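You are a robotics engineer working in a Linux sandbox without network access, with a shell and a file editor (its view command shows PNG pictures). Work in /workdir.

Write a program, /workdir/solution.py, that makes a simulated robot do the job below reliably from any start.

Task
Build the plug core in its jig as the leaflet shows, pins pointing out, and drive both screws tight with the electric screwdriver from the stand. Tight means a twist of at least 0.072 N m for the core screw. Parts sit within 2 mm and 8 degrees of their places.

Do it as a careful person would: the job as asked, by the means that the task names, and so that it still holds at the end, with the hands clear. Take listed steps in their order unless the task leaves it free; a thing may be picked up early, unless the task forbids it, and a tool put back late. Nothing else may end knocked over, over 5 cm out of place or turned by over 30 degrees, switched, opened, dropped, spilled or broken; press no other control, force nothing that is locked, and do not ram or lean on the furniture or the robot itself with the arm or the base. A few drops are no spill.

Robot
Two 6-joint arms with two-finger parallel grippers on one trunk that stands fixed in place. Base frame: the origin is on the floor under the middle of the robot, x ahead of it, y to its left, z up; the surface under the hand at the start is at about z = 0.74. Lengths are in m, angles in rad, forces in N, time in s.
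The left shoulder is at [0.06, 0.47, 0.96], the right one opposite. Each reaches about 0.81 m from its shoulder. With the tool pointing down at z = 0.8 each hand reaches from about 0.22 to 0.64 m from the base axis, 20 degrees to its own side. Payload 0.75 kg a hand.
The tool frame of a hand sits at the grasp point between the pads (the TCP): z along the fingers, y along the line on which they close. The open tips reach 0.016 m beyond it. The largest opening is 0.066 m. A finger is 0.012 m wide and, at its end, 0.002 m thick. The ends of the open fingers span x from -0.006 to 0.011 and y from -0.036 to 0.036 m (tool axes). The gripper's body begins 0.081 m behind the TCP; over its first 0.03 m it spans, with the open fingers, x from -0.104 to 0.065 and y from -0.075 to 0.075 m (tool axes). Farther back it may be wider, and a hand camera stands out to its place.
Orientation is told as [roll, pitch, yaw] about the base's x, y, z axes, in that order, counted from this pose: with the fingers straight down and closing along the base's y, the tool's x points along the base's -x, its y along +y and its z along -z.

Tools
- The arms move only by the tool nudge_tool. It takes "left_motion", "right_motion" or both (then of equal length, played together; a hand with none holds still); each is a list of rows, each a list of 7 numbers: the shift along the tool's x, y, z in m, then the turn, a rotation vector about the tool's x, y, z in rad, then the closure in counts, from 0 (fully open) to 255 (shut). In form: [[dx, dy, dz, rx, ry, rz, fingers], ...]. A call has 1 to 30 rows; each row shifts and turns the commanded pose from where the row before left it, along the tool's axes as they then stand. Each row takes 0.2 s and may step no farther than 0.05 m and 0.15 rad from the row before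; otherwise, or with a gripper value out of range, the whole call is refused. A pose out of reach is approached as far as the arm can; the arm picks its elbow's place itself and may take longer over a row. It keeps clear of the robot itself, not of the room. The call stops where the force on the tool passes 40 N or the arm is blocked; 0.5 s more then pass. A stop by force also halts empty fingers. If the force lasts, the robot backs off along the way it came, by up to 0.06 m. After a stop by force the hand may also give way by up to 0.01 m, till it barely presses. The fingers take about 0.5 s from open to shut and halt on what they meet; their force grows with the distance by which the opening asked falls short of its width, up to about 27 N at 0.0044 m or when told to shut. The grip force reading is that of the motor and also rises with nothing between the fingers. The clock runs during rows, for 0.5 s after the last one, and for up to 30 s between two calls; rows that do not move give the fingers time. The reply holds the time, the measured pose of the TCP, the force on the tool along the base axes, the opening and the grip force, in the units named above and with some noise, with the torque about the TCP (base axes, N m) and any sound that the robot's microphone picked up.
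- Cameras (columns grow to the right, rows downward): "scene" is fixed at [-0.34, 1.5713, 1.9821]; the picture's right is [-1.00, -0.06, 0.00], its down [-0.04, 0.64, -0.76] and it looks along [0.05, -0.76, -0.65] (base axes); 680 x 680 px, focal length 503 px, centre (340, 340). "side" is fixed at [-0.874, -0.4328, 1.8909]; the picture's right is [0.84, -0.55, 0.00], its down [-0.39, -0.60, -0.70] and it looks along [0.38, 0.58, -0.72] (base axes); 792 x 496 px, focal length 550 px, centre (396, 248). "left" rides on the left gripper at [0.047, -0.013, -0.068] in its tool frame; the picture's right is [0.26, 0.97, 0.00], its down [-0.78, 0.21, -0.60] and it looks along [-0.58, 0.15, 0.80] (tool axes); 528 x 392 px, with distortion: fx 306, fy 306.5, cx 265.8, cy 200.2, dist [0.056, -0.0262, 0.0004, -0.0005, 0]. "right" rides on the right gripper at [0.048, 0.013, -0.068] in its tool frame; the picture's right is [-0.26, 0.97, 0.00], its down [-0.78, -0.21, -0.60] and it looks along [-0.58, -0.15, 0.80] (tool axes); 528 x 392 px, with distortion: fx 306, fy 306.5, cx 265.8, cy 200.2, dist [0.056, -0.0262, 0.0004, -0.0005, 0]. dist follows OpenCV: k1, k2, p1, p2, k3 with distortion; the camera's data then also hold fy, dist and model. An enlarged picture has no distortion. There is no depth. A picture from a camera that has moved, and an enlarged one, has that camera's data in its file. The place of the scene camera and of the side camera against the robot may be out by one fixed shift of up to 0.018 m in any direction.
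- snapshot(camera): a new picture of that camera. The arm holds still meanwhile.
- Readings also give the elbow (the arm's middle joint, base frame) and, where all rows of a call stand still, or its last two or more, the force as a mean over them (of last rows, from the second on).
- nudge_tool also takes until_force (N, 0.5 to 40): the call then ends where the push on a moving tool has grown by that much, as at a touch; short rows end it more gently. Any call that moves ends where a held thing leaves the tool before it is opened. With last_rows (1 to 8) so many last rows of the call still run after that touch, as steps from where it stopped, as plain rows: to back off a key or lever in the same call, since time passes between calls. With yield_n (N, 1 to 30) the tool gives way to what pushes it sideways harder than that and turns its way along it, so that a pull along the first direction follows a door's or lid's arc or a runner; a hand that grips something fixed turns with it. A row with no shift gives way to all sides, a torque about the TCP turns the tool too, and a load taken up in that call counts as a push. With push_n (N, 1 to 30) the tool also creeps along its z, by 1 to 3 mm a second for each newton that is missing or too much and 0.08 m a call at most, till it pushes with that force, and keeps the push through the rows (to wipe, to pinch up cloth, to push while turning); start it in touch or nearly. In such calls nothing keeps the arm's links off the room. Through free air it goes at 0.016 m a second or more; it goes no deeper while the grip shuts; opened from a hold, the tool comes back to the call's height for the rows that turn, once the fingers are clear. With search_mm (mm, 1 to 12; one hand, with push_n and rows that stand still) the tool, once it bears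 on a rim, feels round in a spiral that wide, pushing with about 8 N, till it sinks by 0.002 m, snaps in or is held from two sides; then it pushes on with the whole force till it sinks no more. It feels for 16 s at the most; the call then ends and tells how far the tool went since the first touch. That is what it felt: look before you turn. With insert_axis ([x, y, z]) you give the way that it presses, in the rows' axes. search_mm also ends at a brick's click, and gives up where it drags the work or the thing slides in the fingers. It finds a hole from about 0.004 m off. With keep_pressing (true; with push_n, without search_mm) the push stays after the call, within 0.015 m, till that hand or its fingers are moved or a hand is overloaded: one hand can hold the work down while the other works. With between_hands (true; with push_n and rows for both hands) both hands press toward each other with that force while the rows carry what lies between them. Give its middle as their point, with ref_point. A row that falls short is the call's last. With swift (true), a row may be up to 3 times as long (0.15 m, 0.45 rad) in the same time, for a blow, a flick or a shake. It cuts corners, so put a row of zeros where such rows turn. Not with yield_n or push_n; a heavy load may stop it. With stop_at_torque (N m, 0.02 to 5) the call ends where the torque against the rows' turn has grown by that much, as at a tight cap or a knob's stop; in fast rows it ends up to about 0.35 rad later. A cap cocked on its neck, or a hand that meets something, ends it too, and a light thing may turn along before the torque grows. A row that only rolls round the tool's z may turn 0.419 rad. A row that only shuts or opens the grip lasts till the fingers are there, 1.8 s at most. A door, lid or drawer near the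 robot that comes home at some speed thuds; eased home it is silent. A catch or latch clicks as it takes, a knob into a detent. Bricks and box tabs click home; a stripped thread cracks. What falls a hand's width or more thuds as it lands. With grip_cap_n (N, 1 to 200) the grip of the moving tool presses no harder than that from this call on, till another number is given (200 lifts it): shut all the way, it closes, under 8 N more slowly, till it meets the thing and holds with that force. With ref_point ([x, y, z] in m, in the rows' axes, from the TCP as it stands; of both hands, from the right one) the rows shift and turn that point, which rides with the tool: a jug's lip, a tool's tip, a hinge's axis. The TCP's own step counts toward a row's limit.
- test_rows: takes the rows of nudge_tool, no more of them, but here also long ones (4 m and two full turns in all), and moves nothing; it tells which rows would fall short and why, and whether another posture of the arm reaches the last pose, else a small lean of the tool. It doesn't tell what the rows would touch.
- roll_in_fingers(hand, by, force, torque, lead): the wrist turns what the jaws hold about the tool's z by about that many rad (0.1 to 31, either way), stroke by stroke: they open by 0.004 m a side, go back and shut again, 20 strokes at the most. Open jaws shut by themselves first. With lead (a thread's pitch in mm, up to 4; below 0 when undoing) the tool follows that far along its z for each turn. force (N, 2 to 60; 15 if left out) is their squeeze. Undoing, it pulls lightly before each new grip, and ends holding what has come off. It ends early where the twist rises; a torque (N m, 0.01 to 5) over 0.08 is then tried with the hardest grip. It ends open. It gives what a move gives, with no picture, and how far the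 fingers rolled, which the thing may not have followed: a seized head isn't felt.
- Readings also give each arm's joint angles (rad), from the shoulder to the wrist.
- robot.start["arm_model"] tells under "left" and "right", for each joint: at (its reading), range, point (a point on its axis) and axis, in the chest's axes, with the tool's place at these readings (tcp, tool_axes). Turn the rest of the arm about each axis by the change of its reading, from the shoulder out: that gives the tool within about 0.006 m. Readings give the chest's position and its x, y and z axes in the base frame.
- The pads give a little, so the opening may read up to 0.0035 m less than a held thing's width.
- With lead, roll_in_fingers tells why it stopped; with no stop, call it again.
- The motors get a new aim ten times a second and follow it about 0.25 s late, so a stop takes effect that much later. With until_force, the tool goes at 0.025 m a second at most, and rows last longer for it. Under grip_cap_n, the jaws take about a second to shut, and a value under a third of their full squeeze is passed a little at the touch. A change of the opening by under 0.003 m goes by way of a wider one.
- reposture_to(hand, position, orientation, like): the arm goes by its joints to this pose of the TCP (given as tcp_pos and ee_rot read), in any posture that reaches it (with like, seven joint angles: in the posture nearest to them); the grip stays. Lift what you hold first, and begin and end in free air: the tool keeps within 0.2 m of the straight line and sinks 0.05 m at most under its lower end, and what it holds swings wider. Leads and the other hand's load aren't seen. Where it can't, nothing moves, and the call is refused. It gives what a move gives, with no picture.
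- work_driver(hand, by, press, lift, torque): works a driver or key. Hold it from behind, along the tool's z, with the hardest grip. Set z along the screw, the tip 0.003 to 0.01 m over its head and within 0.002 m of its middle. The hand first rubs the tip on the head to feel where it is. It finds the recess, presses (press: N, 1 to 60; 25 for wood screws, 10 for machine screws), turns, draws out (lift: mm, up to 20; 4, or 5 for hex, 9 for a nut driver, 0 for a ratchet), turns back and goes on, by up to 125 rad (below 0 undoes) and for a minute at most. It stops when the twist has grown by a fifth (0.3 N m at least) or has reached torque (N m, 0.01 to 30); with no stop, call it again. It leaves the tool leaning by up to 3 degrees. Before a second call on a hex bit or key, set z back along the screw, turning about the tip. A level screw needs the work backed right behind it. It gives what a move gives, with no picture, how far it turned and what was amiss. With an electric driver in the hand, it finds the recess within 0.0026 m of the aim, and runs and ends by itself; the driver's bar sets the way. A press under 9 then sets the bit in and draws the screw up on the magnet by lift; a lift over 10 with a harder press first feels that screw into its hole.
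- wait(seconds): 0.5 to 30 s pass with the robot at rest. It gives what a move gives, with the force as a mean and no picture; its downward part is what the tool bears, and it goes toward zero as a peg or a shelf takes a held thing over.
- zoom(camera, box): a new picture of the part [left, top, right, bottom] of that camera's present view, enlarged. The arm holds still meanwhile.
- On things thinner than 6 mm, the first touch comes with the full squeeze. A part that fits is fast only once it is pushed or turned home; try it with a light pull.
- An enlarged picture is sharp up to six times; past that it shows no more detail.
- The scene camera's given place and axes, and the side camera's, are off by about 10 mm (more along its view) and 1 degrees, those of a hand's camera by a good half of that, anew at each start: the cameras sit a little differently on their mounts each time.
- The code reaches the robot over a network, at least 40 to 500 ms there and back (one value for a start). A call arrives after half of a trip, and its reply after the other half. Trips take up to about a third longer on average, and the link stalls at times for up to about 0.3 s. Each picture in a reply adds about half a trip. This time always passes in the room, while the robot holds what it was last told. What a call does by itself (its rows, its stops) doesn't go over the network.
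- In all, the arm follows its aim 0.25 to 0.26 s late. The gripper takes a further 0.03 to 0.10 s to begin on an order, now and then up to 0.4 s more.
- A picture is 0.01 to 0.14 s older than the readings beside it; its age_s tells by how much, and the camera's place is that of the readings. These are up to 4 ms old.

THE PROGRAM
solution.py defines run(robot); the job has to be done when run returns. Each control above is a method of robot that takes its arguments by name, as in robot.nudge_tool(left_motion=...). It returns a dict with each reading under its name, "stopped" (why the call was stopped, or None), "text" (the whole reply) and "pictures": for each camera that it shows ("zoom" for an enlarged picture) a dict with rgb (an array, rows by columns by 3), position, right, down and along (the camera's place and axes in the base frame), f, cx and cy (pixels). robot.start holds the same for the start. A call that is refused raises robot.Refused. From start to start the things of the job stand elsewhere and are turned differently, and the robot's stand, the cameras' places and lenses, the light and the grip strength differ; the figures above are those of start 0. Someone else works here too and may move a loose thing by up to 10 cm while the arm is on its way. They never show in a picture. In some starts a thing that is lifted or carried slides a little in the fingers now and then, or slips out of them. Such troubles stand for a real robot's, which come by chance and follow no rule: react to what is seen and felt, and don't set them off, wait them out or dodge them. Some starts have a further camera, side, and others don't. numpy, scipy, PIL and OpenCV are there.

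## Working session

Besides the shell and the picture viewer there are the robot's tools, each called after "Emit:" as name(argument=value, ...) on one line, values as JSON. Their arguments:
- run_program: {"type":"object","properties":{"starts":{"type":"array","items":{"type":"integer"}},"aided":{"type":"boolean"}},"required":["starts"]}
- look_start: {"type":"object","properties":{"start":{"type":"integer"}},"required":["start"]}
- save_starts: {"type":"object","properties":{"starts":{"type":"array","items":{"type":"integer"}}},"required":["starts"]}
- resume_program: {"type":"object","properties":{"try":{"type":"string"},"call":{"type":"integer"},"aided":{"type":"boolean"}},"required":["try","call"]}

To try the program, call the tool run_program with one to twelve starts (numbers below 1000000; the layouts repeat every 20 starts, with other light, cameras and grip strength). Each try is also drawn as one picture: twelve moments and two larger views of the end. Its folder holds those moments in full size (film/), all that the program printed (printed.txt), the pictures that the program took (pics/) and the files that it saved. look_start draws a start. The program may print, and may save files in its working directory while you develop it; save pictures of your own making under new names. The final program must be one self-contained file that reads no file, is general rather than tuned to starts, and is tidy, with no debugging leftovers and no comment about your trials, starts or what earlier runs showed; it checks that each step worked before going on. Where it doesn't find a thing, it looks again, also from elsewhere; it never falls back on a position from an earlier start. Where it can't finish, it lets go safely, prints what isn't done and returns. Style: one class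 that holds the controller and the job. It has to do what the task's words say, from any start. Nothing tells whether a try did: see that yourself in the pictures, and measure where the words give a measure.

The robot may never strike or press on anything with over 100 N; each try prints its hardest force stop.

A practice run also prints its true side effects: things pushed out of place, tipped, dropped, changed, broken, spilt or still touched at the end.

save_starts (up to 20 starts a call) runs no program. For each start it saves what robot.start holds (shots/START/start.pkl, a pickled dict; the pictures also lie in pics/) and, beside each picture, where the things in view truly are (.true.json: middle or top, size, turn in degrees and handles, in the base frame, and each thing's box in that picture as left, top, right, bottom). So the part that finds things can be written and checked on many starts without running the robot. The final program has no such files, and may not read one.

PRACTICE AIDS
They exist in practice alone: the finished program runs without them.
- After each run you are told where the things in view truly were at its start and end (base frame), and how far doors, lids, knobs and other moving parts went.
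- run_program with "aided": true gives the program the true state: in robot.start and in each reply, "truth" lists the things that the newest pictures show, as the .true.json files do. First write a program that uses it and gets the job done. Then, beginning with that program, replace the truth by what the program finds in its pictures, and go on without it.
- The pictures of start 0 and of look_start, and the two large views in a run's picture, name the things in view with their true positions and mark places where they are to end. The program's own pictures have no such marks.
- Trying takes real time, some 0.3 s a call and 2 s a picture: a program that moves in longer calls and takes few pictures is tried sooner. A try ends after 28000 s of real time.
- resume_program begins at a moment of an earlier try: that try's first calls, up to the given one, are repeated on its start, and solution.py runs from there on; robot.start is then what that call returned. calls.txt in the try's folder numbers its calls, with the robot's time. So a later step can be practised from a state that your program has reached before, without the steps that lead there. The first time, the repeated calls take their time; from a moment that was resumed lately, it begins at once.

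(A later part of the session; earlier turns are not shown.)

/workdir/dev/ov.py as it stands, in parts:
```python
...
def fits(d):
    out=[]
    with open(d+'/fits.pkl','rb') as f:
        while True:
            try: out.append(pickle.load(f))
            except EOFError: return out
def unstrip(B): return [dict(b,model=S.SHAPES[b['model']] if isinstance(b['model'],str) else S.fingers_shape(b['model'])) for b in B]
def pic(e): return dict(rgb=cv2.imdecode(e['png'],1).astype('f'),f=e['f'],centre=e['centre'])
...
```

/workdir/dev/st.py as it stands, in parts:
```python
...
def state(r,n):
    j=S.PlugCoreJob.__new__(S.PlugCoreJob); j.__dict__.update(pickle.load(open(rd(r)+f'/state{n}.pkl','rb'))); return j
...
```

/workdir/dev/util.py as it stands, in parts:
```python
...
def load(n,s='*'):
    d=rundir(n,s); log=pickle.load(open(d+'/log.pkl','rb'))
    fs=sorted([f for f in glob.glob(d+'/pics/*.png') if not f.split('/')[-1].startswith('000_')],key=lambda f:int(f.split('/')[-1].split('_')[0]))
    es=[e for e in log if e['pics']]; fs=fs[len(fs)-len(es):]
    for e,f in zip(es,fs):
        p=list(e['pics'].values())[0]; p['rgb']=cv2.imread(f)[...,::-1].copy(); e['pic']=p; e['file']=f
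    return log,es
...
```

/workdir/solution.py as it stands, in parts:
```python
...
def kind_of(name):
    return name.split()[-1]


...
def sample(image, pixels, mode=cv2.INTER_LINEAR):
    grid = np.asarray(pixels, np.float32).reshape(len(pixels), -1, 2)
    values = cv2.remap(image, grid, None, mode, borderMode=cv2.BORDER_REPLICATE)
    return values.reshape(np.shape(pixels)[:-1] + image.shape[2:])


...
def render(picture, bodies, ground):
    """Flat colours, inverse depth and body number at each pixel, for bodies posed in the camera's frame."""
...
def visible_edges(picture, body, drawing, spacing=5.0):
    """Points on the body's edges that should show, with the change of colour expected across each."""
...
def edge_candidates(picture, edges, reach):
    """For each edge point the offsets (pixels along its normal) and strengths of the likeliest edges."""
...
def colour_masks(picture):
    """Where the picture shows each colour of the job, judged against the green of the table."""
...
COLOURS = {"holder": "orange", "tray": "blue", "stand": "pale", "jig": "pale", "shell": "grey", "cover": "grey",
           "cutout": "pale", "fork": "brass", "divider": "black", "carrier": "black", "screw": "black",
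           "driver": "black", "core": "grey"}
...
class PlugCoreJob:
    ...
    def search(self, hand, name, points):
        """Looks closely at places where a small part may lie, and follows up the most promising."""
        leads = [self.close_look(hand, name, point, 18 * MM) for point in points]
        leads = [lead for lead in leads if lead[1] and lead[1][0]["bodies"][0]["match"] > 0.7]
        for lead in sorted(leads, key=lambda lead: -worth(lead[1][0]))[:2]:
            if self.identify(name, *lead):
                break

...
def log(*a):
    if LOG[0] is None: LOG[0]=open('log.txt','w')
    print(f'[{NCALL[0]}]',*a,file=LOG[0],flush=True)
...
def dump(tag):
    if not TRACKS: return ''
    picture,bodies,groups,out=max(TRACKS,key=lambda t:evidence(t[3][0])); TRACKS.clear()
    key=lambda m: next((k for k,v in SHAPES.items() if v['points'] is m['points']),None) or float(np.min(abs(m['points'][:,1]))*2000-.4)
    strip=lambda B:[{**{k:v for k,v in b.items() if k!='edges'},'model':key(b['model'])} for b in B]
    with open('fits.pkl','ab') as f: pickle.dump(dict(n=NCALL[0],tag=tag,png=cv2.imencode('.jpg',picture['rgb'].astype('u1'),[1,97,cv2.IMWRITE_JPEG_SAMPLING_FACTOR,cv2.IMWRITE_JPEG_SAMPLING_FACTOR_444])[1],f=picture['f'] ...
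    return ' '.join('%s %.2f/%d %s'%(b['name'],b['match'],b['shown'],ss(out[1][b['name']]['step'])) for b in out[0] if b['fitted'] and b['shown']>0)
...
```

View /workdir/v/m.png

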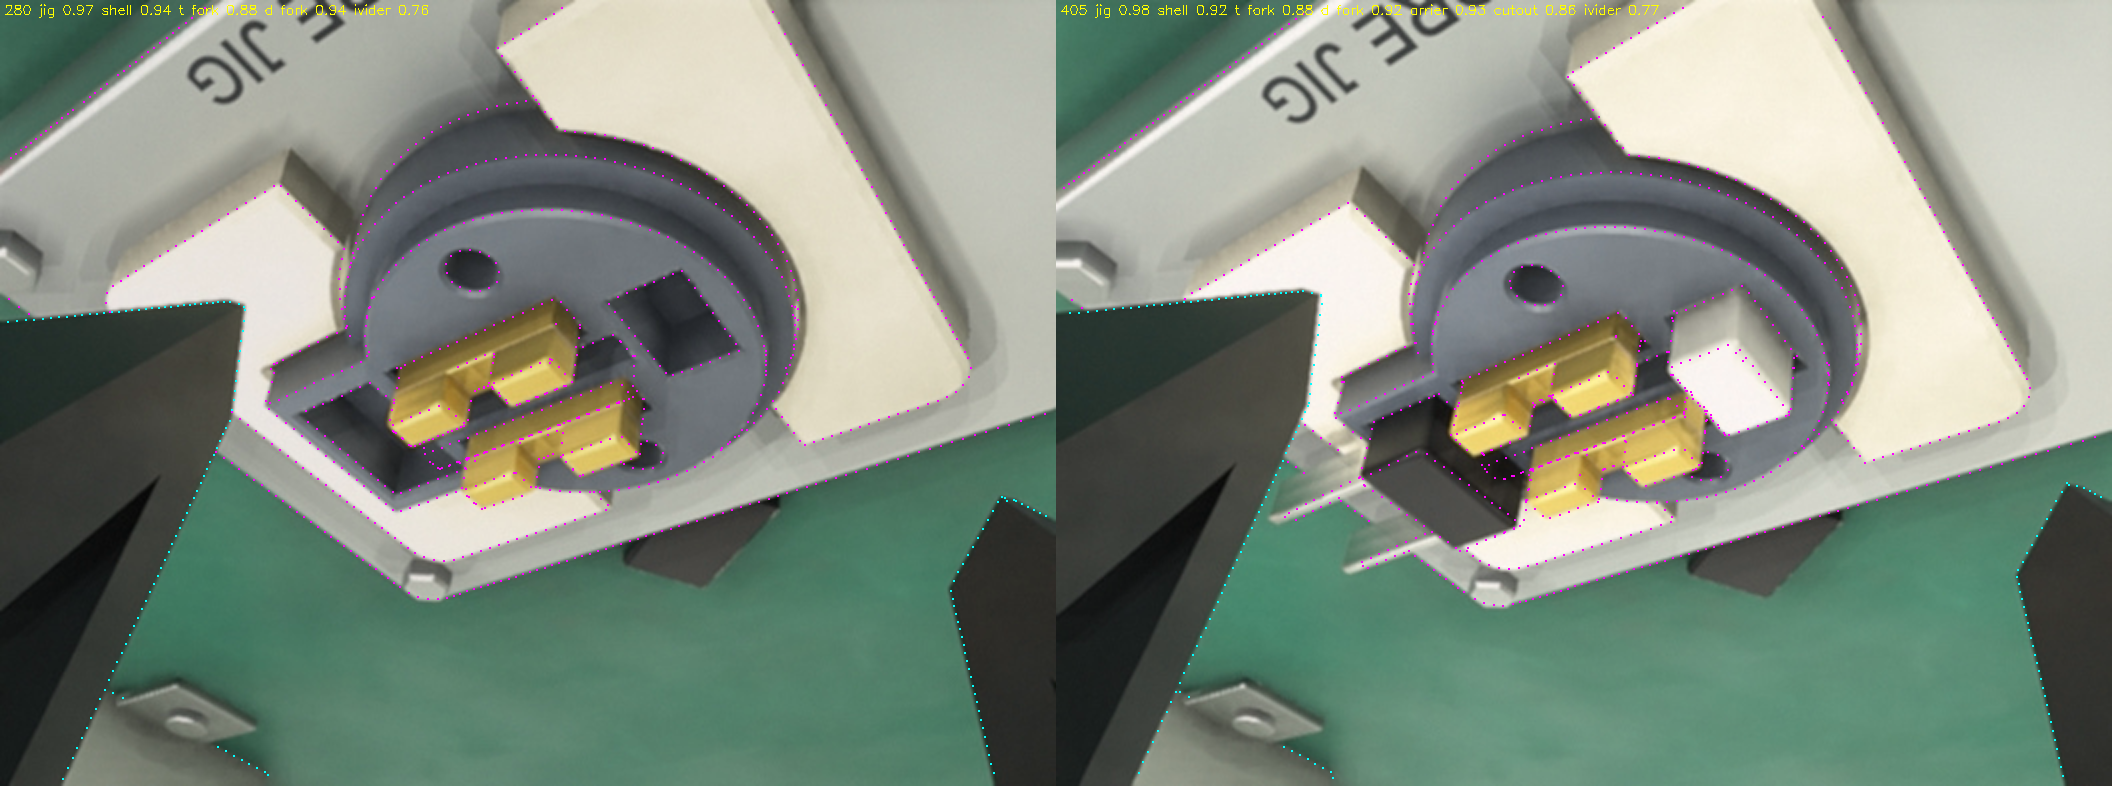

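```bash
cd /workdir; cat src/c_vision.py | sed -n 1,260p
```

```text
# ---------------------------------------------------------------- pictures

NEAR = 0.01


def project(picture, points):
    """Pixels of points given in the camera's frame."""
    return points[..., :2] / np.maximum(points[..., 2:], 1e-4) * picture["f"] + picture["centre"]


def sight_lines(picture, pixels):
    flat = (np.asarray(pixels, float) - picture["centre"]) / picture["f"]
    return np.concatenate([flat, np.ones_like(flat[..., :1])], -1)


def as_picture(reply):
    return {"rgb": reply["rgb"].astype(np.float32), "f": reply["f"],
            "centre": np.array([reply["cx"], reply["cy"]]) - 0.5}


def shrunk(picture, factor):
    rgb = cv2.resize(picture["rgb"], None, fx=1 / factor, fy=1 / factor, interpolation=cv2.INTER_AREA)
    return dict(picture, rgb=rgb, f=picture["f"] / factor, centre=(picture["centre"] + 0.5) / factor - 0.5)


def sample(image, pixels, mode=cv2.INTER_LINEAR):
    grid = np.asarray(pixels, np.float32).reshape(len(pixels), -1, 2)
    values = cv2.remap(image, grid, None, mode, borderMode=cv2.BORDER_REPLICATE)
    return values.reshape(np.shape(pixels)[:-1] + image.shape[2:])


def in_front(loop):
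    """The part of a polygon that lies in front of the camera."""
    kept = []
    for a, b in zip(loop, np.roll(loop, -1, 0)):
        if a[2] >= NEAR:
            kept.append(a)
        if (a[2] >= NEAR) != (b[2] >= NEAR):
            kept.append(a + (b - a) * (NEAR - a[2]) / (b[2] - a[2]))
    return np.array(kept).reshape(-1, 3)


def render(picture, bodies, ground):
    """Flat colours, inverse depth and body number at each pixel, for bodies posed in the camera's frame."""
    height, width = picture["rgb"].shape[:2]
    nearness = np.zeros((height, width), np.float32)
    face_at = np.zeros((height, width), np.int32)
    colours, owners = [ground], [-1]
    across = ((np.arange(width) - picture["centre"][0]) / picture["f"]).astype(np.float32)
    down = ((np.arange(height) - picture["centre"][1]) / picture["f"]).astype(np.float32)
    for number, body in enumerate(bodies):
        model, pose = body["model"], body["pose"]
        points = apply(pose, model["points"])
        pixels = project(picture, points)
        normals = model["normal"] @ pose[:3, :3].T
        offsets = np.sum(normals * apply(pose, model["centre"]), 1)
        cut = points[:, 2].min() < NEAR
        if not cut and (np.any(pixels.max(0) < 0) or np.any(pixels.min(0) > (width, height))):
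            continue
        for face in np.flatnonzero(offsets < -1e-6):
            loops = [project(picture, in_front(points[s])) if cut else pixels[s] for s in model["loops"][face]]
            if not len(loops[0]):
                continue
            x0, y0 = np.maximum(loops[0].min(0), 0).astype(int)
            x1, y1 = np.minimum(loops[0].max(0) + 2, (width, height)).astype(int)
            if x0 >= x1 or y0 >= y1:
                continue
            mask = np.zeros((y1 - y0, x1 - x0), np.uint8)
            cv2.fillPoly(mask, [((p - (x0, y0)) * 16).astype(np.int32) for p in loops if len(p)], 1, shift=4)
            a, b, c = (normals[face] / offsets[face]).tolist()
            depths = np.maximum(points[model["loops"][face][0], 2], NEAR)
            plane = np.clip(a * across[x0:x1] + (b * down[y0:y1, None] + c), 1 / depths.max(), 1 / depths.min())
            nearer = (mask > 0) & (plane > nearness[y0:y1, x0:x1])
            nearness[y0:y1, x0:x1][nearer] = plane[nearer]
            face_at[y0:y1, x0:x1][nearer] = len(colours)
            colours.append(model["colour"][face])
            owners.append(number)
    return np.array(colours, np.float32)[face_at], nearness, np.array(owners, np.float32)[face_at]


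def visible_edges(picture, body, drawing, spacing=5.0):
    """Points on the body's edges that should show, with the change of colour expected across each."""
    colours, nearness, _ = drawing
    model, pose = body["model"], body["pose"]
    start, end = apply(pose, model["start"]), apply(pose, model["end"])
    facing = [np.sum(model[side] @ pose[:3, :3].T * (start + end), 1) < 0 for side in ("one side", "other side")]
    sharp = np.sum(model["one side"] * model["other side"], 1) < 0.75
    shown = (facing[0] != facing[1]) | (facing[0] & facing[1] & sharp)
    lengths = np.minimum(length(project(picture, end) - project(picture, start)), 600) * shown
    ends = np.cumsum(lengths)
    along = np.arange(spacing / 2, ends[-1], spacing)
    edge = np.searchsorted(ends, along)
    share = ((ends[edge] - along) / lengths[edge])[:, None]
    local = model["start"][edge] * share + model["end"][edge] * (1 - share)
    points = apply(pose, local)
    pixels = project(picture, points)
    tangent = unit(project(picture, points + 0.01 * (end - start)[edge]) - pixels)
    normal = tangent[:, ::-1] * (1, -1)
    found = {"local": local, "pixel": pixels, "normal": normal, "trust": model["trust"][edge],
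             "change": np.zeros_like(local)}
    if not len(local):
        return found
    sides = pixels[:, None] + normal[:, None] * np.array([-1.6, 1.6])[:, None]
    colour = sample(colours, sides, cv2.INTER_NEAREST)
    change = colour[:, 1] - colour[:, 0]
    nearest = 1 / np.maximum(sample(nearness, sides, cv2.INTER_NEAREST).min(1), 1e-3)
    keep = (length(change) > 0.15 * length(colour.mean(1)) + 6) & (points[:, 2] > NEAR)
    keep &= points[:, 2] < nearest * (1 + 3 / picture["f"]) + 0.5 * MM
    keep &= np.all((pixels > 3) & (pixels < np.array(colours.shape[1::-1]) - 4), 1)
    if "known" in picture:
        keep &= sample(picture["known"]["edges"], project(picture["known"], points)) < 0.5
    found["change"] = unit(change)
    return {key: value[keep] for key, value in found.items()}


def edge_candidates(picture, edges, reach):
    """For each edge point the offsets (pixels along its normal) and strengths of the likeliest edges."""
    offsets = np.arange(-reach - 2, reach + 3)
    normal = edges["normal"][:, None]
    line = edges["pixel"][:, None] + normal * offsets[:, None]
    profile = sum(sample(picture["rgb"], line + k * normal[..., ::-1] * (1, -1)) for k in (-2, -1, 0, 1, 2)) / 5
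    slope = profile[:, 2:] - profile[:, :-2]
    rise = np.einsum("nkc,nc->nk", slope, edges["change"])
    before, here, after = rise[:, :-2], rise[:, 1:-1], rise[:, 2:]
    contrast = np.maximum(here, 0) ** 2 / (length(slope[:, 1:-1]) + 1) / (length(profile[:, 2:-2]) + 60)
    strength = np.where((here > before) & (here >= after), contrast ** 2 / (contrast ** 2 + 0.06 ** 2), 0)
    place = offsets[2:-2] + 0.5 * (after - before) / np.maximum(2 * here - before - after, 1e-6)
    best = np.argsort(-strength, 1)[:, :4]
    return np.clip(np.take_along_axis(place, best, 1), -99, 99), np.take_along_axis(strength, best, 1)


def edge_jacobian(picture, points, normal, pose):
    """How far edge points move along their normals (pixels) per step of the pose that carries them."""
    pull = np.c_[normal, -np.sum(normal * points[:, :2], 1) / points[:, 2]] * picture["f"] / points[:, 2:]
    return np.hstack([pull @ pose[:3, :3], np.cross(points - pose[:3, 3], pull) @ pose[:3, :3]])


def refine(picture, bodies, groups, ground, reaches=(10, 4)):
    """Fits bodies to the picture's edges, moving them in place.

    A group has a `pose` (camera frame), the `spread` by which that may be off and the `step` taken
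    so far; it carries all bodies that list it in their `groups`, and all groups that list it too.
    Each fitted body gets `match`, the share of its edges found, and `shown`, their length in pixels.
    """
    names = list(groups)
    stiffness = np.concatenate([groups[name]["spread"] for name in names]) ** -2.0
    fitted = [body for body in bodies if body.get("fitted", body["groups"])]
    for reach in reaches:
        drawing = render(picture, bodies, ground)
        parts = []
        for number, body in enumerate(fitted):
            edges = body["edges"] = visible_edges(picture, body, drawing)
            body["match"], body["shown"] = 0.0, 5.0 * edges["trust"].sum()
            if len(edges["trust"]):
                points = apply(body["pose"], edges["local"])
                rows = [edge_jacobian(picture, points, edges["normal"], groups[name]["pose"])
                        * (name in body["groups"]) for name in names]
                parts.append((np.hstack(rows), *edge_candidates(picture, edges, reach), edges["trust"],
                              np.full(len(points), number)))
        if not parts:
            return
        rows, places, strengths, trust, owner = map(np.concatenate, zip(*parts))
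        taken = np.concatenate([groups[name]["step"] for name in names])
        step = np.zeros(len(taken))
        for width in np.geomspace(0.6 * reach, max(0.9, 0.15 * reach), 12):
            odds = strengths * np.exp(-0.5 * ((places - (rows @ step)[:, None]) / width) ** 2)
            total = odds.sum(1) + 1e-9
            weight = trust * total / (total + 0.15) / 1.5 ** 2
            normal = rows.T @ (rows * weight[:, None]) + np.diag(stiffness)
            step = np.linalg.solve(normal, rows.T @ (weight * (odds * places).sum(1) / total) - stiffness * taken)
        hit = np.minimum(1, 3 * strengths * np.exp(-0.5 * ((places - (rows @ step)[:, None]) / 1.3) ** 2)).max(1)
        for number in np.unique(owner):
            fitted[number]["match"] = np.average(hit[owner == number], weights=trust[owner == number])
        covariance = np.linalg.inv(normal)
        for k, name in enumerate(names):
            groups[name]["doubt"] = covariance[6 * k:6 * k + 6, 6 * k:6 * k + 6]
            move_group(bodies, groups, name, step[6 * k:6 * k + 6])


def move_group(bodies, groups, name, step):
    group = groups[name]
    axes, pivot = group["pose"][:3, :3], group["pose"][:3, 3]
    change = frame(turn(axes @ step[3:]), pivot + axes @ step[:3]) @ frame(None, -pivot)
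    group["step"] = group["step"] + step
    for item in [*bodies, *groups.values()]:
        if item is group or name in item.get("groups", ()):
            item["pose"] = change @ item["pose"]


def restart_group(bodies, groups, name, step):
    """Moves a group and takes its new pose for the likeliest."""
    move_group(bodies, groups, name, step)
    groups[name]["step"] = np.zeros(6)


def slopes_of(picture, margin):
    """Colour gradients (rows by columns by 6), evened out for contrast, with a blank margin round them."""
    rgb = cv2.GaussianBlur(picture["rgb"], (0, 0), 0.8)
    slopes = np.concatenate([cv2.Sobel(rgb, -1, 1, 0), cv2.Sobel(rgb, -1, 0, 1)], 2)
    slopes /= (length(slopes) + 0.25 * (length(rgb) + 60))[..., None]
    return np.pad(slopes, ((margin, margin), (margin, margin), (0, 0)))


def best_shift(picture, bodies, groups, name, ground, reach, trials=((0, 0, 0, 0, 0, 0),)):
    """Slides a group over the picture by up to `reach` pixels, after each trial step.

    Returns how well its edges fit at best, and the step that brings it there.
    """
    drawing = render(picture, bodies, ground)
    members = [(body["pose"], visible_edges(picture, body, drawing, 2.0))
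               for body in bodies if name in body["groups"] and body.get("fitted", True)]
    points = np.vstack([apply(pose, edges["local"]) for pose, edges in members])
    if len(points) < 8:
        return 0.0, np.zeros(6)
    few = slice(None, None, 1 + len(points) // 300)
    normal, change, trust = (np.concatenate([edges[key] for _, edges in members])[few]
                             for key in ("normal", "change", "trust"))
    wanted = (normal[:, :, None] * change[:, None, :]).reshape(-1, 6).astype(np.float32)
    slopes = slopes_of(picture, reach)
    pose, size = groups[name]["pose"], 2 * reach + 1
    offsets = np.stack(np.meshgrid(np.arange(size), np.arange(size)), -1) - reach
    best = (-1.0, None)
    for trial in trials:
        tried = moved(pose, np.array(trial, float))
        there = apply(tried @ inverse(pose), points[few])
        pixels = np.clip(np.rint(project(picture, there)).astype(int), 0, np.array(picture["rgb"].shape[1::-1]) - 1)
        votes = sum(weight * np.maximum(slopes[y:y + size, x:x + size] @ want, 0) ** 2
                    for (x, y), want, weight in zip(pixels, wanted, trust.tolist())) / trust.sum()
        votes = votes * (1 - 0.12 * (length(offsets) / reach) ** 2)
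        if votes.max() > best[0]:
            middle = there.mean(0)
            sight = sight_lines(picture, project(picture, middle) + offsets.reshape(-1, 2)[votes.argmax()])
            best = (float(votes.max()), step_between(pose, shifted(tried, sight * middle[2] - middle)))
    return best


def copies(bodies, groups):
    return [dict(body) for body in bodies], {name: dict(group) for name, group in groups.items()}


def evidence(bodies):
    """The length of edges found, less a penalty for those missed, in pixels."""
    return sum(body["shown"] * (body["match"] - 0.5) for body in bodies if body["fitted"])


def track(picture, bodies, groups):
    """The bodies and groups fitted to the picture; a group that fits badly is sought farther off."""
    def settled(scene):
        refine(shrunk(picture, 2), *scene, GREEN, (8, 4))
        refine(picture, *scene, GREEN, (5, 3))
        return scene

    best = settled(copies(bodies, groups))
    small = shrunk(picture, 3)
    for number, name in enumerate(groups):
        if all(body["match"] > 0.85 for body in best[0] if body["name"] == name):
            continue
        scene = copies(*best) if number else copies(bodies, groups)
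        move_group(*scene, name, -scene[1][name]["step"])
        doubt, distance = groups[name]["spread"], length(groups[name]["pose"][:3, 3])
```

```bash
cd /workdir; sed -n 260,390p src/c_vision.py; cat src/b_shapes.py
```

```text
        doubt, distance = groups[name]["spread"], length(groups[name]["pose"][:3, 3])
        reach = int(np.clip(3 * doubt[:3].max() / distance * small["f"], 3, 60))
        trials = np.pad(lattice(*[(0, -1.5 * angle, 1.5 * angle) if angle > 0.6 * doubt[3:].max() else (0,)
                                  for angle in doubt[3:]]), ((0, 0), (3, 0)))
        move_group(*scene, name, best_shift(small, *scene, name, GREEN, reach, trials)[1])
        best = max(best, settled(scene), key=lambda fit: evidence(fit[0]))
    return best


def colour_masks(picture):
    """Where the picture shows each colour of the job, judged against the green of the table."""
    def shades(rgb):
        return cv2.split(cv2.cvtColor(rgb, cv2.COLOR_RGB2HSV))

    rgb = cv2.GaussianBlur(picture["rgb"], (0, 0), 0.7)
    hue, depth, value = shades(rgb)
    table = (abs(hue - 155) < 35) & (depth > 0.2) & (value > 45)
    if table.mean() > 0.03:
        hue, depth, value = shades(rgb * np.float32(GREEN / np.median(rgb[table], 0)))
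    return {"green": (abs(hue - 155) < 25) & (depth > 0.22) & (value > 55),
            "blue": (abs(hue - 222) < 22) & (depth > 0.45) & (value > 70),
            "orange": (abs(hue - 15) < 13) & (depth > 0.45) & (value > 110),
            "red": (abs(hue - 180) > 167) & (depth > 0.45) & (value > 90),
            "brass": (abs(hue - 60) < 33) & (depth > 0.3) & (value > 70),
            "pale": (depth < 0.2) & (value > 145),
            "grey": (depth < np.where(abs(hue - 222) < 30, 0.42, 0.2)) & (value < 190),
            "black": (depth < 0.35) & (value < 70)}


def edge_field(rgb):
    """At each pixel the strength of the edge, as a vector at twice its angle."""
    across, down = np.split(slopes_of({"rgb": rgb}, 0), 2, -1)
    return np.stack([np.sum(across ** 2 - down ** 2, -1), np.sum(2 * across * down, -1)], -1)


def outline_fits(picture, votes, model, poses, reach):
    """Slides the model's outline in each pose over a map of votes; the poses so found, best first.

    Where the edges of known things are marked in the picture, all its other edges vote too.
    """
    def cut(image):
        return cv2.warpAffine(cv2.GaussianBlur(image, (0, 0), 0.4 / scale), np.c_[np.eye(2) * scale, slack - corner],
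                              (56 + 2 * slack,) * 2)

    middle = model["points"].mean(0)
    centre = apply(poses[0], middle)
    if centre[2] < 3 * NEAR:
        return []
    scale = 22 * centre[2] / picture["f"] / length(model["points"] - middle).max()
    slack = int(reach / centre[2] * picture["f"] * scale) + 1
    corner = project(picture, centre) * scale - 28
    window = {"rgb": np.zeros((56, 56, 3)), "f": picture["f"] * scale, "centre": picture["centre"] * scale - corner}
    clues = cut(votes)
    if "known" in picture:
        clues = np.dstack([clues, edge_field(cut(picture["rgb"])) * cut(1 - picture["known"]["edges"])[..., None]])
    fits = []
    for pose in poses:
        colours, _, outline = render(window, [{"model": model, "pose": pose}], BLUE)
        pattern = (outline + 1) / max(np.sum(outline + 1), 1)
        if "known" in picture:
            pattern = np.dstack([0.12 * (outline + 1), edge_field(colours)])
            pattern /= 10 * length(pattern.ravel()) + 1
        _, score, _, place = cv2.minMaxLoc(cv2.matchTemplate(clues, pattern, cv2.TM_CCORR))
        shift = (np.array(place) - slack) * centre[2] / window["f"]
        fits.append((score, shifted(pose, np.r_[shift, 0])))
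    return sorted(fits, key=lambda fit: -fit[0])


def fit_to_looks(looks, model, pose, doubt):
    """Fits one thing to pictures from several places; returns its pose and its body in each of them."""
    middle = apply(pose, model["points"].mean(0))
    weights, pulls, found = np.zeros((6, 6)), np.zeros(6), []
    for look in looks:
        to_camera = inverse(look["camera"])
        pivot = facing(apply(to_camera, middle))
        body = {"name": "sought", "model": lit(model, pose), "pose": to_camera @ pose, "groups": ["sought"],
                "fitted": True}
        bodies, groups = track(look, [*look["bodies"], body],
                               {"sought": {"pose": pivot, "spread": doubt, "step": np.zeros(6)}})
        axes = np.kron(np.eye(2), (look["camera"] @ pivot)[:3, :3])
        weight = axes / spread(1, 1, 8, 3, 3, 1) ** 2 * (0.01 + bodies[-1]["match"] ** 4)
        weights, pulls = weights + weight @ axes.T, pulls + weight @ groups["sought"]["step"]
        found.append(bodies[-1])
    step = np.linalg.solve(weights, pulls)
    return frame(turn(step[3:]), middle + step[:3]) @ frame(None, -middle) @ pose, found


def fit_small_hold(picture, bodies, groups, name, firmness, cants):
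    """The body of a part that may have slid, swung and canted between the pads, and whether it shows clearly.

    A glossy face may have any colour, so only where edges run counts. `firmness` is the share by which
    a part that has turned must fit better.
    """
    small, pivot = shrunk(picture, 2), groups[name]["pose"]
    body = next(body for body in bodies if body["name"] == name)
    reach = int(8 * MM / pivot[2, 3] * small["f"])
    edges = np.pad(edge_field(small["rgb"]), ((reach, reach), (reach, reach), (0, 0)))
    pixels = project(small, pivot[:3, 3]) + np.stack(np.meshgrid(*[np.arange(-reach, reach + 1)] * 2), -1)
    slides = apply(inverse(pivot), sight_lines(small, pixels) * pivot[2, 3]) * (1, 1, 0)
    painted, hold = dict(body["model"], colour=255 * abs(body["model"]["normal"])), inverse(pivot) @ body["pose"]
    fits = []
    for swing, cant in itertools.product(12 * np.sinh(np.linspace(-2.2, 2.2, 19)), cants):
        rotation = about_y(swing * DEG) @ turn(cant * DEG * np.cross(hold[:3, 2], (0, 1, 0)))
        turned = {"model": painted, "pose": pivot @ frame(rotation) @ hold}
        colours, _, owners = render(small, [bodies[0], turned], GREEN)
        drawn = edge_field(colours) * (cv2.dilate(np.uint8(owners == 0), np.ones((5, 5))) == 0)[..., None]
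        found = cv2.matchTemplate(edges, drawn, cv2.TM_CCORR) * (abs(slides[..., 1]) < 0.8 * MM)
        gain = (found.max() - 0.08 * np.sum(drawn ** 2)) * (1 - firmness * np.tanh(np.hypot(swing, cant) / 10))
        step = np.r_[slides.reshape(-1, 3)[found.argmax()], turn_vector(rotation)]
        fits.append((gain, found.max() / (np.sum(drawn ** 2) + 1), step))
    _, clarity, step = max(fits, key=lambda fit: fit[0])
    restart_group(bodies, groups, name, step)
    refine(picture, bodies, groups, GREEN, (3,))
    return body, clarity > 0.25


def fit_large_hold(picture, bodies, groups, name):
    """The body of a large thing that may have slid and swung between the pads, fitted from many beginnings."""
    small, fits = shrunk(picture, 3), []
    for slide, depth, swing in lattice((0, -5, 5), (0, -5, 5) if name == "driver" else (0,), (0, -7, 7, -16, 16)):
        scene, movable = copies(bodies, groups)
        restart_group(scene, movable, name, spread(slide, 0, depth, 0, swing, 0))
        refine(small, [body for body in scene if body["name"] in ("fingers", name)], movable, GREEN, (8, 5, 3))
        fits.append((scene, movable))
    fits = [track(picture, *fit)[0] for fit in sorted(fits, key=lambda fit: -evidence(fit[0]))[:4]]
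    return next(body for body in max(fits, key=evidence) if body["name"] == name)


# ---------------------------------------------------------------- the things of the job

GREEN, BLUE, ORANGE, RED = (62, 110, 88), (60, 105, 220), (225, 100, 55), (205, 45, 40)
BLACK, GREY, STEEL, PALE = (45, 45, 46), (112, 118, 126), (175, 180, 182), (205, 208, 200)
IVORY, BRASS, CHROME = (245, 242, 220), (225, 195, 105), (130, 134, 136)

JIG_FLOOR, SHELL_FLANGE, SHELL_TOP, SLOT_FLOOR, STAND_TOP = 12.0, 8.0, 12.0, 4.0, 70.0
SCREW_HOLE, SCREW_LENGTH, SCREW_TRAVEL, RECESS_DEPTH = 16.5, 21.0, 4.6, 2.5
FOOTPRINTS = {"shell": (50, 50), "fork": (22, 4), "divider": (26, 3), "cutout": (8, 12), "carrier": (11, 17),
              "cover": (50, 50), "screw": (5, 5)}
POCKETS = {"first fork": (-52, 22), "second fork": (0, 22), "divider": (54, 22), "cutout": (-62, -22),
           "carrier": (-22, -22), "first screw": (32, -22), "second screw": (64, -22)}


def kind_of(name):
    return name.split()[-1]


def at(x, y, z):
    return frame(None, np.array([x, y, z]) * MM)


def jig_shape():
    rear = np.vstack([(-14.1, 31.1), box(-36.2, 0, -31.1, 31.1, 5)[5:15], (-14.1, -31.1),
                      arc(25.6, 236.5, 123.5, count=14)])
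    corners = box(0, 46.3, -31.1, 31.1, 5)
    front = np.vstack([(14.1, -31.1), corners[15:], corners[:5], (14.1, 31.1), arc(25.6, 56.5, 29.3, count=4),
                       (35.6, 12.5), (35.6, -12.5), arc(25.6, -29.3, -56.5, count=4)])
    return solid(prism(box(-62, 62, -46, 46, 5), 0, JIG_FLOOR, STEEL, wall=GREEN, trust=(0.5, 0, 0)),
                 *[prism(pad, JIG_FLOOR, JIG_FLOOR + 6, IVORY, trust=(1, 0, 0)) for pad in (rear, front)])


def holder_shape():
    pockets = []
    for name, place in POCKETS.items():
        x, y = np.array(FOOTPRINTS[kind_of(name)]) / 2 + 0.8
        pockets.append(((arc(x, count=16) if kind_of(name) == "screw" else box(-x, x, -y, y)) + place, SLOT_FLOOR, 0.5))
    return solid(prism(box(-82, 82, -41.85, 41.85, 7.8), 0, 10, ORANGE, wall=0.4 * np.array(ORANGE), pockets=pockets))


def shell_prisms():
    slots = [box(-5.45, 17.35, 4.25, 9.3), box(-5.45, 17.35, -9.3, -4.25), box(-7.95, 18.85, -2.05, 2.05),
             box(-18.4, -9.7, -6.35, 6.35), box(20.65, 32.4, -8.9, 8.9),
             arc(2.75, centre=(0, SCREW_HOLE), count=16), arc(2.75, centre=(0, -SCREW_HOLE), count=16)]
    return [prism(keyhole(25, 35, 12), 0, SHELL_FLANGE, 0.75 * np.array(GREY)),
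            prism(keyhole(22, 35, 12), SHELL_FLANGE, SHELL_TOP, GREY, wall=0.5 * np.array(GREY),
                  pockets=[(slot, SLOT_FLOOR, 0.3) for slot in slots], trust=(1, 1, 0))]


def cover_prisms(pose=None):
    holes = [(arc(2.95, centre=(0, y), count=16), 14.5, 0.3) for y in (SCREW_HOLE, -SCREW_HOLE)]
    return [prism(arc(25, 30, 330, count=36), 0, 14, GREY, trust=(0, 1, 0.3), pose=pose),
            prism(keyhole(25, 32.9, 11.1), 14, 16, GREY, pockets=holes, pose=pose)]


def fork_shape():
    prongs = [prism(box(x, x + 7.9, -2, 2), 10, 16, BRASS, trust=(0.6, 0.3, 0), bevel=0.5) for x in (-11, 3.1)]
    return solid(prism(box(-11, 11, -2, 2), 0, 11.2, BRASS, trust=(0.6, 0.6, 1), bevel=0.4), *prongs)


def carrier_prisms(pose=None):
    pins = [prism(box(5.5, 23.5, y - 0.75, y + 0.75), 7, 13, PALE, trust=(1, 0, 0), pose=pose) for y in (-6.35, 6.35)]
    return [prism(box(-5.5, 5.5, -8.5, 8.5), 0, 16, 1.3 * np.array(BLACK), pose=pose, bevel=0.6), *pins]


def screw_prisms(pose=None):
    paint = {"colour": BLACK, "wall": BLACK, "pose": pose}
    return [prism(arc(2.4, count=16), 0, 17.2, **paint), prism(arc(4.4), 17.2, 20, trust=(1, 1, 1), **paint),
            prism(arc(4.4), 20, SCREW_LENGTH, top=arc(3.55), trust=(1, 1, 1), **paint)]


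def core_shape():
    return solid(*shell_prisms(), *carrier_prisms(at(26.5, 0, SLOT_FLOOR)), *cover_prisms(at(0, 0, SHELL_FLANGE)),
                 *screw_prisms(at(0, SCREW_HOLE, 7.4)), *screw_prisms(at(0, -SCREW_HOLE, 7.4)))


def driver_shape():
    chrome, plastic = {"wall": CHROME, "trust": (1, 1, 1)}, {"wall": BLACK, "trust": (1, 1, 1)}
    return solid(prism(arc(0.85, count=12), 0, 5.5, CHROME, top=arc(2.9, count=12), **chrome),
                 prism(arc(2.9, count=12), 5.5, 23, CHROME, **chrome),
                 prism(arc(3.35, count=12), 23, 86, CHROME, wall=CHROME, trust=(0, 0.5, 0)),
                 prism(arc(7), 86, 94, BLACK, top=arc(13.8), **plastic),
                 prism(arc(13.8), 94, 117, BLACK, **plastic),
                 prism(box(-21, 21, -21, 21, 6), 116, 220, BLACK, bevel=2.8, **plastic),
                 prism(box(-4, 4, -30, -13), 99, 107, RED, wall=RED, trust=(0.3, 0.3, 0.3)))


def finger_section(z, opening, side):
    """The outline of one finger at the height z of the tool's frame."""
    x0, x1, inner, outer = (np.interp(z, (-81, -50, -30, 15.5), row) for row in
                            ((-30, -23.1, -16.3, -0.8), (22, 22.2, 18.2, 9.1), (4, 5, 4.4, 0.2), (28, 28, 21.7, 1.7)))
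    return box(x0, x1, *sorted(side * (opening / 2 + y) for y in (inner, outer)))


def fingers_shape(opening):
    return solid(*[prism(finger_section(z0, opening, side), z0, z1, BLACK, top=finger_section(z1, opening, side),
                         wall=BLACK, trust=(trust, trust, 0))
                   for side in (1, -1) for z0, z1, trust in ((-30, 15.5, 1), (-50, -30, 0), (-70, -50, 0))])


SHAPES = {
    "jig": jig_shape(), "holder": holder_shape(), "fork": fork_shape(), "driver": driver_shape(), "core": core_shape(),
    "shell": solid(*shell_prisms()), "cover": solid(*cover_prisms()),
    "carrier": solid(*carrier_prisms()), "screw": solid(*screw_prisms()),
    "divider": solid(prism(box(-13, 13, -1.5, 1.5), 0, 16, 1.3 * np.array(BLACK), bevel=0.5)),
    "cutout": solid(prism(box(-3.85, 3.85, -5.85, 5.85), 0, 16, IVORY, wall=0.7 * np.array(IVORY), trust=(1, 1, 1),
                          bevel=0.35)),
    "tray": solid(prism(box(-105, 105, -55, 55, 12), 0, 14, BLUE, pockets=[(box(-99, 99, -49, 49, 9), 4, 0.95)])),
    "stand": solid(prism(box(-52, 52, -35.4, 35.4), 0, STAND_TOP, PALE, wall=0.72 * np.array(PALE),
                         pockets=[(arc(5.3, count=16), 6, 0.3)], trust=(1, 1, 0.5)),
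                   prism(box(-72, 72, -10, 10), 0, 5, STEEL, trust=(0, 0, 0))),
    "leaflet": solid(prism(box(-210, 210, 0, 193), 0, 265, PALE, top=box(-210, 210, 130, 140), wall=PALE)),
}


def lit(model, pose):
    """The model with its faces shaded as light from above shades them at that pose."""
    def shade(up):
        return 0.6 + 0.4 * np.clip(1.4 * model["normal"] @ up, 0, 1)[:, None]

    return dict(model, colour=model["colour"] * shade(pose[2, :3]) / shade(UP)) if pose[2, 2] < 0.9 else model


def size_of(name):
    return np.ptp(SHAPES[kind_of(name)]["points"], axis=0).max()
```

```bash
cd /workdir; cat > dev/sits.py <<'E'
import sys,re,os; sys.path[:0]=['/workdir','/workdir/dev']
from ov import *
import solution as S
rows=[]
for d in sorted(glob.glob('/workdir/runs/0[34]*_start*')):
    if not os.path.exists(d+'/fits.pkl') or not os.path.exists(d+'/log.txt'): continue
    ev=[(int(m[1]),m[2],m[3]=='True') for m in re.finditer(r'\[(\d+)\]  SITS (.*) (True|False)',open(d+'/log.txt').read())]
    if not ev: continue
    try: F={e['n']:e for e in fits(d) if e['tag']=='study'}
    except Exception as x: print(d,x); continue
    states=sorted(int(re.search(r'state(\d+)',f)[1]) for f in glob.glob(d+'/state*.pkl'))
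    for n,name,ok in ev:
        if n not in F: continue
        nxt=[k for k in states if k>=n]
        tr=None
        if nxt and nxt[0]-n<25:
            try: st=pickle.load(open(f'{d}/state{nxt[0]}.pkl','rb')); tr=st.get('truth')
            except Exception: pass
        e=F[n]
        rows.append(dict(run=os.path.basename(d),n=n,name=name,ok=ok,truth=[(q['name'],q['centre'],q.get('yaw'),q.get('tilt')) for q in tr or []],e={k:e[k] for k in('png','f','centre','out')}))
pickle.dump(rows,open('/tmp/sits.pkl','wb')); print(len(rows))
E
time python dev/sits.py; ls -la /tmp/sits.pkl
```

```text
1597
-rw-r--r-- 1 agent agent 136904842 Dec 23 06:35 /tmp/sits.pkl
real	0m6.034s
user	0m3.885s
sys	0m1.470s
```

```bash
cd /workdir; cat > dev/sits2.py <<'E'
import sys,re,os; sys.path[:0]=['/workdir','/workdir/dev']
from ov import *
import solution as S
rows=pickle.load(open('/tmp/sits.pkl','rb'))
Z={'shell':.758,'cover':.768,'screw':(.769,.774),'fork':.764,'divider':.764,'cutout':.764,'carrier':.764,'core':.758}
out=[]
for r in rows:
    name=r['name']; kind=S.kind_of(name); p=pic(r['e']); B=unstrip(r['e']['out'])
    k=next((i for i,b in enumerate(B) if b['name']==name),None)
    if k is None: continue
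    sh=next((c for n,c,y,t in r['truth'] if n.endswith('shell')),None)
    lab=None
    if sh is not None and kind!='core':
        C=[(c,t) for n,c,y,t in r['truth'] if n.endswith(kind)]
        good=sum(np.hypot(c[0]-sh[0],c[1]-sh[1])<.04 and np.min(abs(c[2]-np.array(Z[kind])))<.0016 and (t or 0)<10 for c,t in C)
        lab=bool(good>=(2 if name.startswith('second') else 1))
    masks=S.colour_masks(p); own=S.render(p,B,S.GREEN)[2]==k
    area=cv2.erode(np.uint8(own),np.ones((5,5)))>0
    col=np.sum(masks[S.COLOURS[kind]]&area)/max(area.sum(),1)
    rest=[b for i,b in enumerate(B) if i!=k and (kind not in('shell','cover') or b['name'] not in S.SCREWS)]; dr=S.render(p,rest,S.GREEN); hits=[]
    for b in rest[1:]:
        ed=S.visible_edges(p,b,dr,3.0)
        if not len(ed['trust']): continue
        keep=S.sample(np.float32(area),ed['pixel'])>.5
        if keep.any():
            ed={a:v[keep] for a,v in ed.items()}; pl,st=S.edge_candidates(p,ed,3)
            hits+=list(np.minimum(1,3*st*np.exp(-.5*(pl/1.3)**2)).max(1))
    out.append(dict(run=r['run'],n=r['n'],name=name,ok=r['ok'],lab=lab,match=B[k]['match'],shown=B[k]['shown'],col=col,area=int(area.sum()),hid=np.mean(hits) if hits else np.nan,nh=len(hits)))
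pickle.dump(out,open('/tmp/sits2.pkl','wb'))
E
time python dev/sits2.py; cat > dev/sits3.py <<'E'
import pickle,numpy as np
O=pickle.load(open('/tmp/sits2.pkl','rb'))
for kind in ('shell','fork','divider','cutout','carrier','cover','screw'):
    for ok in (True,False):
        for lab in (True,False,None):
            R=[o for o in O if o['name'].endswith(kind) and o['ok']==ok and o['lab']==lab]
            if R: print(kind,'ok',ok,'true',lab,len(R),*['%s %s'%(k,np.nanpercentile([o[k] for o in R],(0,3,50,97,100)).round(2)) for k in('match','col','hid')])
E
python dev/sits3.py 2>/dev/null
```

```text
Traceback (most recent call last):
  File "/workdir/dev/sits2.py", line 22, in <module>
    ed=S.visible_edges(p,b,dr,3.0)
  File "/workdir/solution.py", line 414, in visible_edges
    colour = sample(colours, sides, cv2.INTER_NEAREST)
  File "/workdir/solution.py", line 338, in sample
    values = cv2.remap(image, grid, None, mode, borderMode=cv2.BORDER_REPLICATE)
cv2.error: OpenCV(4.12.0) /io/opencv/modules/imgproc/src/imgwarp.cpp:1713: error: (-215:Assertion failed) dst.cols < SHRT_MAX && dst.rows < SHRT_MAX && src.cols < SHRT_MAX && src.rows < SHRT_MAX in function 'remap'


real	0m31.589s
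user	0m30.226s
sys	0m2.031s
```

```bash
cd /workdir; sed -i 's/    for b in rest\[1:\]:/    for b in [b for b in rest if b["fitted"]]:/; s/dr,3.0)/dr,5.0)/' dev/sits2.py; time python dev/sits2.py; python dev/sits3.py 2>/dev/null
```

```text
shell ok True true True 176 match [0.78 0.79 0.91 0.96 0.98] col [0.   0.14 0.99 1.   1.  ] hid [0.1  0.22 0.42 0.61 0.81]
shell ok True true None 5 match [0.91 0.92 0.93 0.95 0.95] col [0.51 0.56 0.93 1.   1.  ] hid [0.18 0.19 0.42 0.58 0.58]
shell ok False true True 5 match [0.83 0.83 0.88 0.94 0.95] col [0.01 0.06 0.95 1.   1.  ] hid [0.24 0.25 0.38 0.49 0.5 ]
shell ok False true None 5 match [0.31 0.31 0.32 0.34 0.35] col [0.12 0.2  0.84 0.96 0.96] hid [0.38 0.38 0.46 0.69 0.72]
fork ok True true True 349 match [0.83 0.87 0.94 0.98 1.  ] col [0.64 0.74 1.   1.   1.  ] hid [0.   0.06 0.47 0.85 0.94]
fork ok True true None 10 match [0.89 0.89 0.96 0.98 0.98] col [0.7  0.71 0.99 1.   1.  ] hid [0.1  0.1  0.44 0.66 0.69]
fork ok False true True 2 match [0.   0.03 0.47 0.9  0.93] col [0.   0.03 0.5  0.97 1.  ] hid [0.58 0.58 0.58 0.58 0.58]
fork ok False true False 10 match [0.24 0.26 0.41 0.5  0.52] col [0.23 0.23 0.58 0.76 0.8 ] hid [0.24 0.25 0.43 0.55 0.56]
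divider ok True true True 163 match [0.77 0.86 0.97 1.   1.  ] col [0.1  0.72 0.87 1.   1.  ] hid [0.02 0.11 0.45 0.88 0.97]
divider ok True true False 5 match [0.76 0.76 0.97 1.   1.  ] col [0.36 0.38 0.8  0.95 0.97] hid [0.24 0.26 0.44 0.81 0.83]
divider ok True true None 3 match [0.76 0.77 0.94 0.98 0.99] col [0.82 0.83 0.99 0.99 0.99] hid [0.41 0.43 0.76 0.95 0.96]
divider ok False true True 4 match [0.74 0.75 0.89 0.95 0.95] col [0.84 0.84 0.88 0.98 0.99] hid [0.26 0.29 0.67 0.81 0.81]
divider ok False true False 3 match [0.75 0.75 0.76 0.8  0.8 ] col [0.3  0.3  0.43 0.51 0.52] hid [0.99 0.99 0.99 1.   1.  ]
divider ok False true None 14 match [0.23 0.25 0.57 0.71 0.73] col [0.18 0.21 0.81 0.99 1.  ] hid [0.01 0.03 0.26 0.63 0.69]
cutout ok True true True 161 match [0.81 0.83 0.95 1.   1.  ] col [0.   0.59 0.79 0.98 1.  ] hid [0.   0.   0.07 0.46 0.74]
cutout ok True true None 2 match [0.9  0.9  0.95 0.99 0.99] col [0.81 0.81 0.85 0.9  0.9 ] hid [0.02 0.02 0.06 0.1  0.1 ]
cutout ok False true True 10 match [0.91 0.93 0.97 1.   1.  ] col [0.   0.2  0.82 0.9  0.9 ] hid [0.   0.   0.06 0.21 0.22]
cutout ok False true None 4 match [0.35 0.35 0.43 0.45 0.45] col [0. 0. 0. 0. 0.] hid [0.95 0.96 0.99 1.   1.  ]
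carrier ok True true True 158 match [0.7  0.82 0.93 0.98 1.  ] col [0.23 0.33 0.63 0.87 0.91] hid [0.03 0.09 0.24 0.35 0.41]
carrier ok True true None 2 match [0.73 0.74 0.79 0.84 0.84] col [0.11 0.13 0.46 0.79 0.81] hid [0.19 0.19 0.23 0.28 0.28]
carrier ok False true True 3 match [0.91 0.91 0.92 0.93 0.93] col [0.81 0.81 0.82 0.87 0.87] hid [0.15 0.15 0.18 0.3  0.31]
carrier ok False true None 3 match [0.55 0.56 0.62 0.77 0.78] col [0.21 0.23 0.51 0.78 0.79] hid [0.18 0.19 0.29 0.32 0.32]
cover ok True true True 122 match [0.72 0.74 0.84 0.94 0.95] col [0.02 0.33 0.99 1.   1.  ] hid [0.04 0.05 0.09 0.12 0.15]
cover ok True true None 13 match [0.78 0.79 0.85 0.93 0.93] col [0.45 0.65 0.99 1.   1.  ] hid [0.05 0.06 0.09 0.11 0.11]
cover ok False true True 5 match [0.75 0.75 0.79 0.87 0.87] col [0.03 0.05 0.98 0.99 0.99] hid [0.07 0.07 0.09 0.11 0.12]
cover ok False true None 10 match [0.45 0.5  0.81 0.91 0.91] col [0.95 0.95 0.99 0.99 0.99] hid [0.05 0.06 0.08 0.13 0.14]
screw ok True true True 319 match [0.77 0.85 0.96 1.   1.  ] col [0.54 0.83 0.97 1.   1.  ] hid [0.   0.02 0.3  0.73 1.  ]
screw ok True true False 4 match [0.88 0.88 0.93 1.   1.  ] col [0.82 0.83 0.98 0.98 0.98] hid [0.05 0.06 0.24 0.5  0.52]
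screw ok True true None 4 match [0.88 0.88 0.92 0.97 0.97] col [0.99 0.99 0.99 1.   1.  ] hid [0.38 0.39 0.55 0.85 0.88]
screw ok False true False 12 match [0.36 0.37 0.89 1.   1.  ] col [0.23 0.24 0.82 0.99 0.99] hid [0.1  0.14 0.76 1.   1.  ]
real	1m18.150s
user	1m12.239s
sys	0m6.775s
```

```bash
cd /workdir; python - <<'E'
import pickle,numpy as np
O=pickle.load(open('/tmp/sits2.pkl','rb'))
for o in O:
    k=o['name'].split()[-1]
    if o['ok'] and (o['lab'] is False or k=='divider' and (o['match']<.88 or o['col']<.72) or k=='carrier' and o['match']<.83 or k=='screw' and o['match']<.82) or (not o['ok'] and k in('divider','carrier','cover') and o['lab'] is not True and o['match']>.6):
        print(o['run'][:3]+'_'+o['run'][9:],o['n'],o['name'],o['ok'],o['lab'],'%.2f/%d col %.2f hid %.2f/%d'%(o['match'],o['shown'],o['col'],o['hid'],o['nh']))
E
```

```text
030_21 363 divider False None 0.66/235 col 0.91 hid 0.69/21
030_21 365 divider False None 0.73/210 col 1.00 hid 0.39/18
030_21 496 divider True None 0.76/260 col 0.99 hid 0.76/20
030_24 242 divider False None 0.68/345 col 0.96 hid 0.26/61
030_24 249 divider False None 0.66/285 col 0.90 hid 0.19/52
030_25 549 carrier False None 0.78/530 col 0.21 hid 0.32/68
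030_25 551 carrier False None 0.62/495 col 0.51 hid 0.29/65
030_25 553 carrier True None 0.73/420 col 0.11 hid 0.28/30
032_36 316 divider True True 0.88/280 col 0.71 hid 0.76/25
033_21 424 carrier True True 0.78/430 col 0.65 hid 0.18/44
033_27 830 divider True True 0.98/305 col 0.72 hid 0.27/29
033_32 731 first screw True True 0.81/140 col 0.99 hid 0.35/10
033_42 600 divider True False 1.00/265 col 0.80 hid 0.24/38
033_59 587 carrier True True 0.70/515 col 0.64 hid 0.33/67
036_23 334 divider True True 0.86/405 col 0.83 hid 0.23/45
036_35 791 first screw True False 0.88/145 col 0.98 hid 0.52/11
036_35 792 second screw True False 0.98/100 col 0.98 hid 0.33/14
036_40 734 second screw True False 1.00/150 col 0.97 hid 0.15/15
036_66 404 divider True True 0.87/260 col 0.90 hid 0.24/21
040_35 791 cover False None 0.85/918 col 0.99 hid 0.07/615
040_35 796 cover False None 0.85/878 col 0.99 hid 0.10/591
040_35 806 cover False None 0.81/860 col 0.97 hid 0.07/563
041_40 733 cover False None 0.74/893 col 0.99 hid 0.08/599
041_40 735 cover False None 0.81/846 col 0.99 hid 0.07/512
041_40 737 cover False None 0.91/866 col 0.99 hid 0.08/560
041_40 739 cover False None 0.75/886 col 0.97 hid 0.05/711
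041_40 741 cover False None 0.90/849 col 0.99 hid 0.10/559
042_103 896 first screw True True 0.79/135 col 0.81 hid 0.04/10
042_103 1062 second screw True False 0.88/135 col 0.82 hid 0.05/4
042_113 828 divider True True 0.88/230 col 0.82 hid 0.24/17
042_113 1425 second screw True True 0.79/140 col 0.78 hid 0.57/4
042_117 698 divider True True 0.88/250 col 0.92 hid 0.09/20
042_117 1290 carrier True True 0.83/540 col 0.59 hid 0.28/63
044_129 721 first screw True True 0.77/135 col 0.98 hid 0.24/11
044_129 783 second screw True True 0.80/135 col 0.93 hid 0.00/3
044_129 896 first screw True True 0.79/145 col 0.90 hid 0.08/8
044_130 568 carrier True True 0.82/480 col 0.68 hid 0.22/45
044_130 574 carrier True True 0.82/500 col 0.69 hid 0.21/44
044_136 285 divider True True 0.86/400 col 0.74 hid 0.14/44
046_136 314 divider True True 0.90/380 col 0.66 hid 0.78/44
046_141 494 carrier True True 0.82/480 col 0.62 hid 0.21/43
046_144 402 divider True True 0.77/275 col 0.94 hid 0.35/24
046_146 390 divider True True 0.82/260 col 0.93 hid 0.48/22
047_144 423 divider True True 0.82/285 col 0.90 hid 0.11/23
047_170 1039 cover False None 0.63/846 col 0.99 hid 0.07/631
049_200 339 divider True True 1.00/345 col 0.67 hid 0.35/24
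049_200 485 divider True True 0.86/290 col 0.82 hid 0.18/24
049_211 398 divider True False 0.97/385 col 0.97 hid 0.40/47
049_211 528 divider True False 0.99/350 col 0.85 hid 0.44/39
049_214 583 divider True True 0.84/115 col 0.10 hid nan/0
049_214 1007 divider True True 1.00/335 col 0.59 hid 0.28/37
049_214 1009 carrier True True 0.74/485 col 0.23 hid 0.19/50
049_215 275 divider False False 0.76/370 col 0.52 hid 0.99/23
049_215 280 divider True False 0.76/380 col 0.36 hid 0.83/32
049_215 398 divider False False 0.75/355 col 0.30 hid 1.00/22
049_215 400 divider False False 0.80/385 col 0.43 hid 0.99/23
049_215 405 divider True False 0.77/345 col 0.50 hid 0.69/29
```

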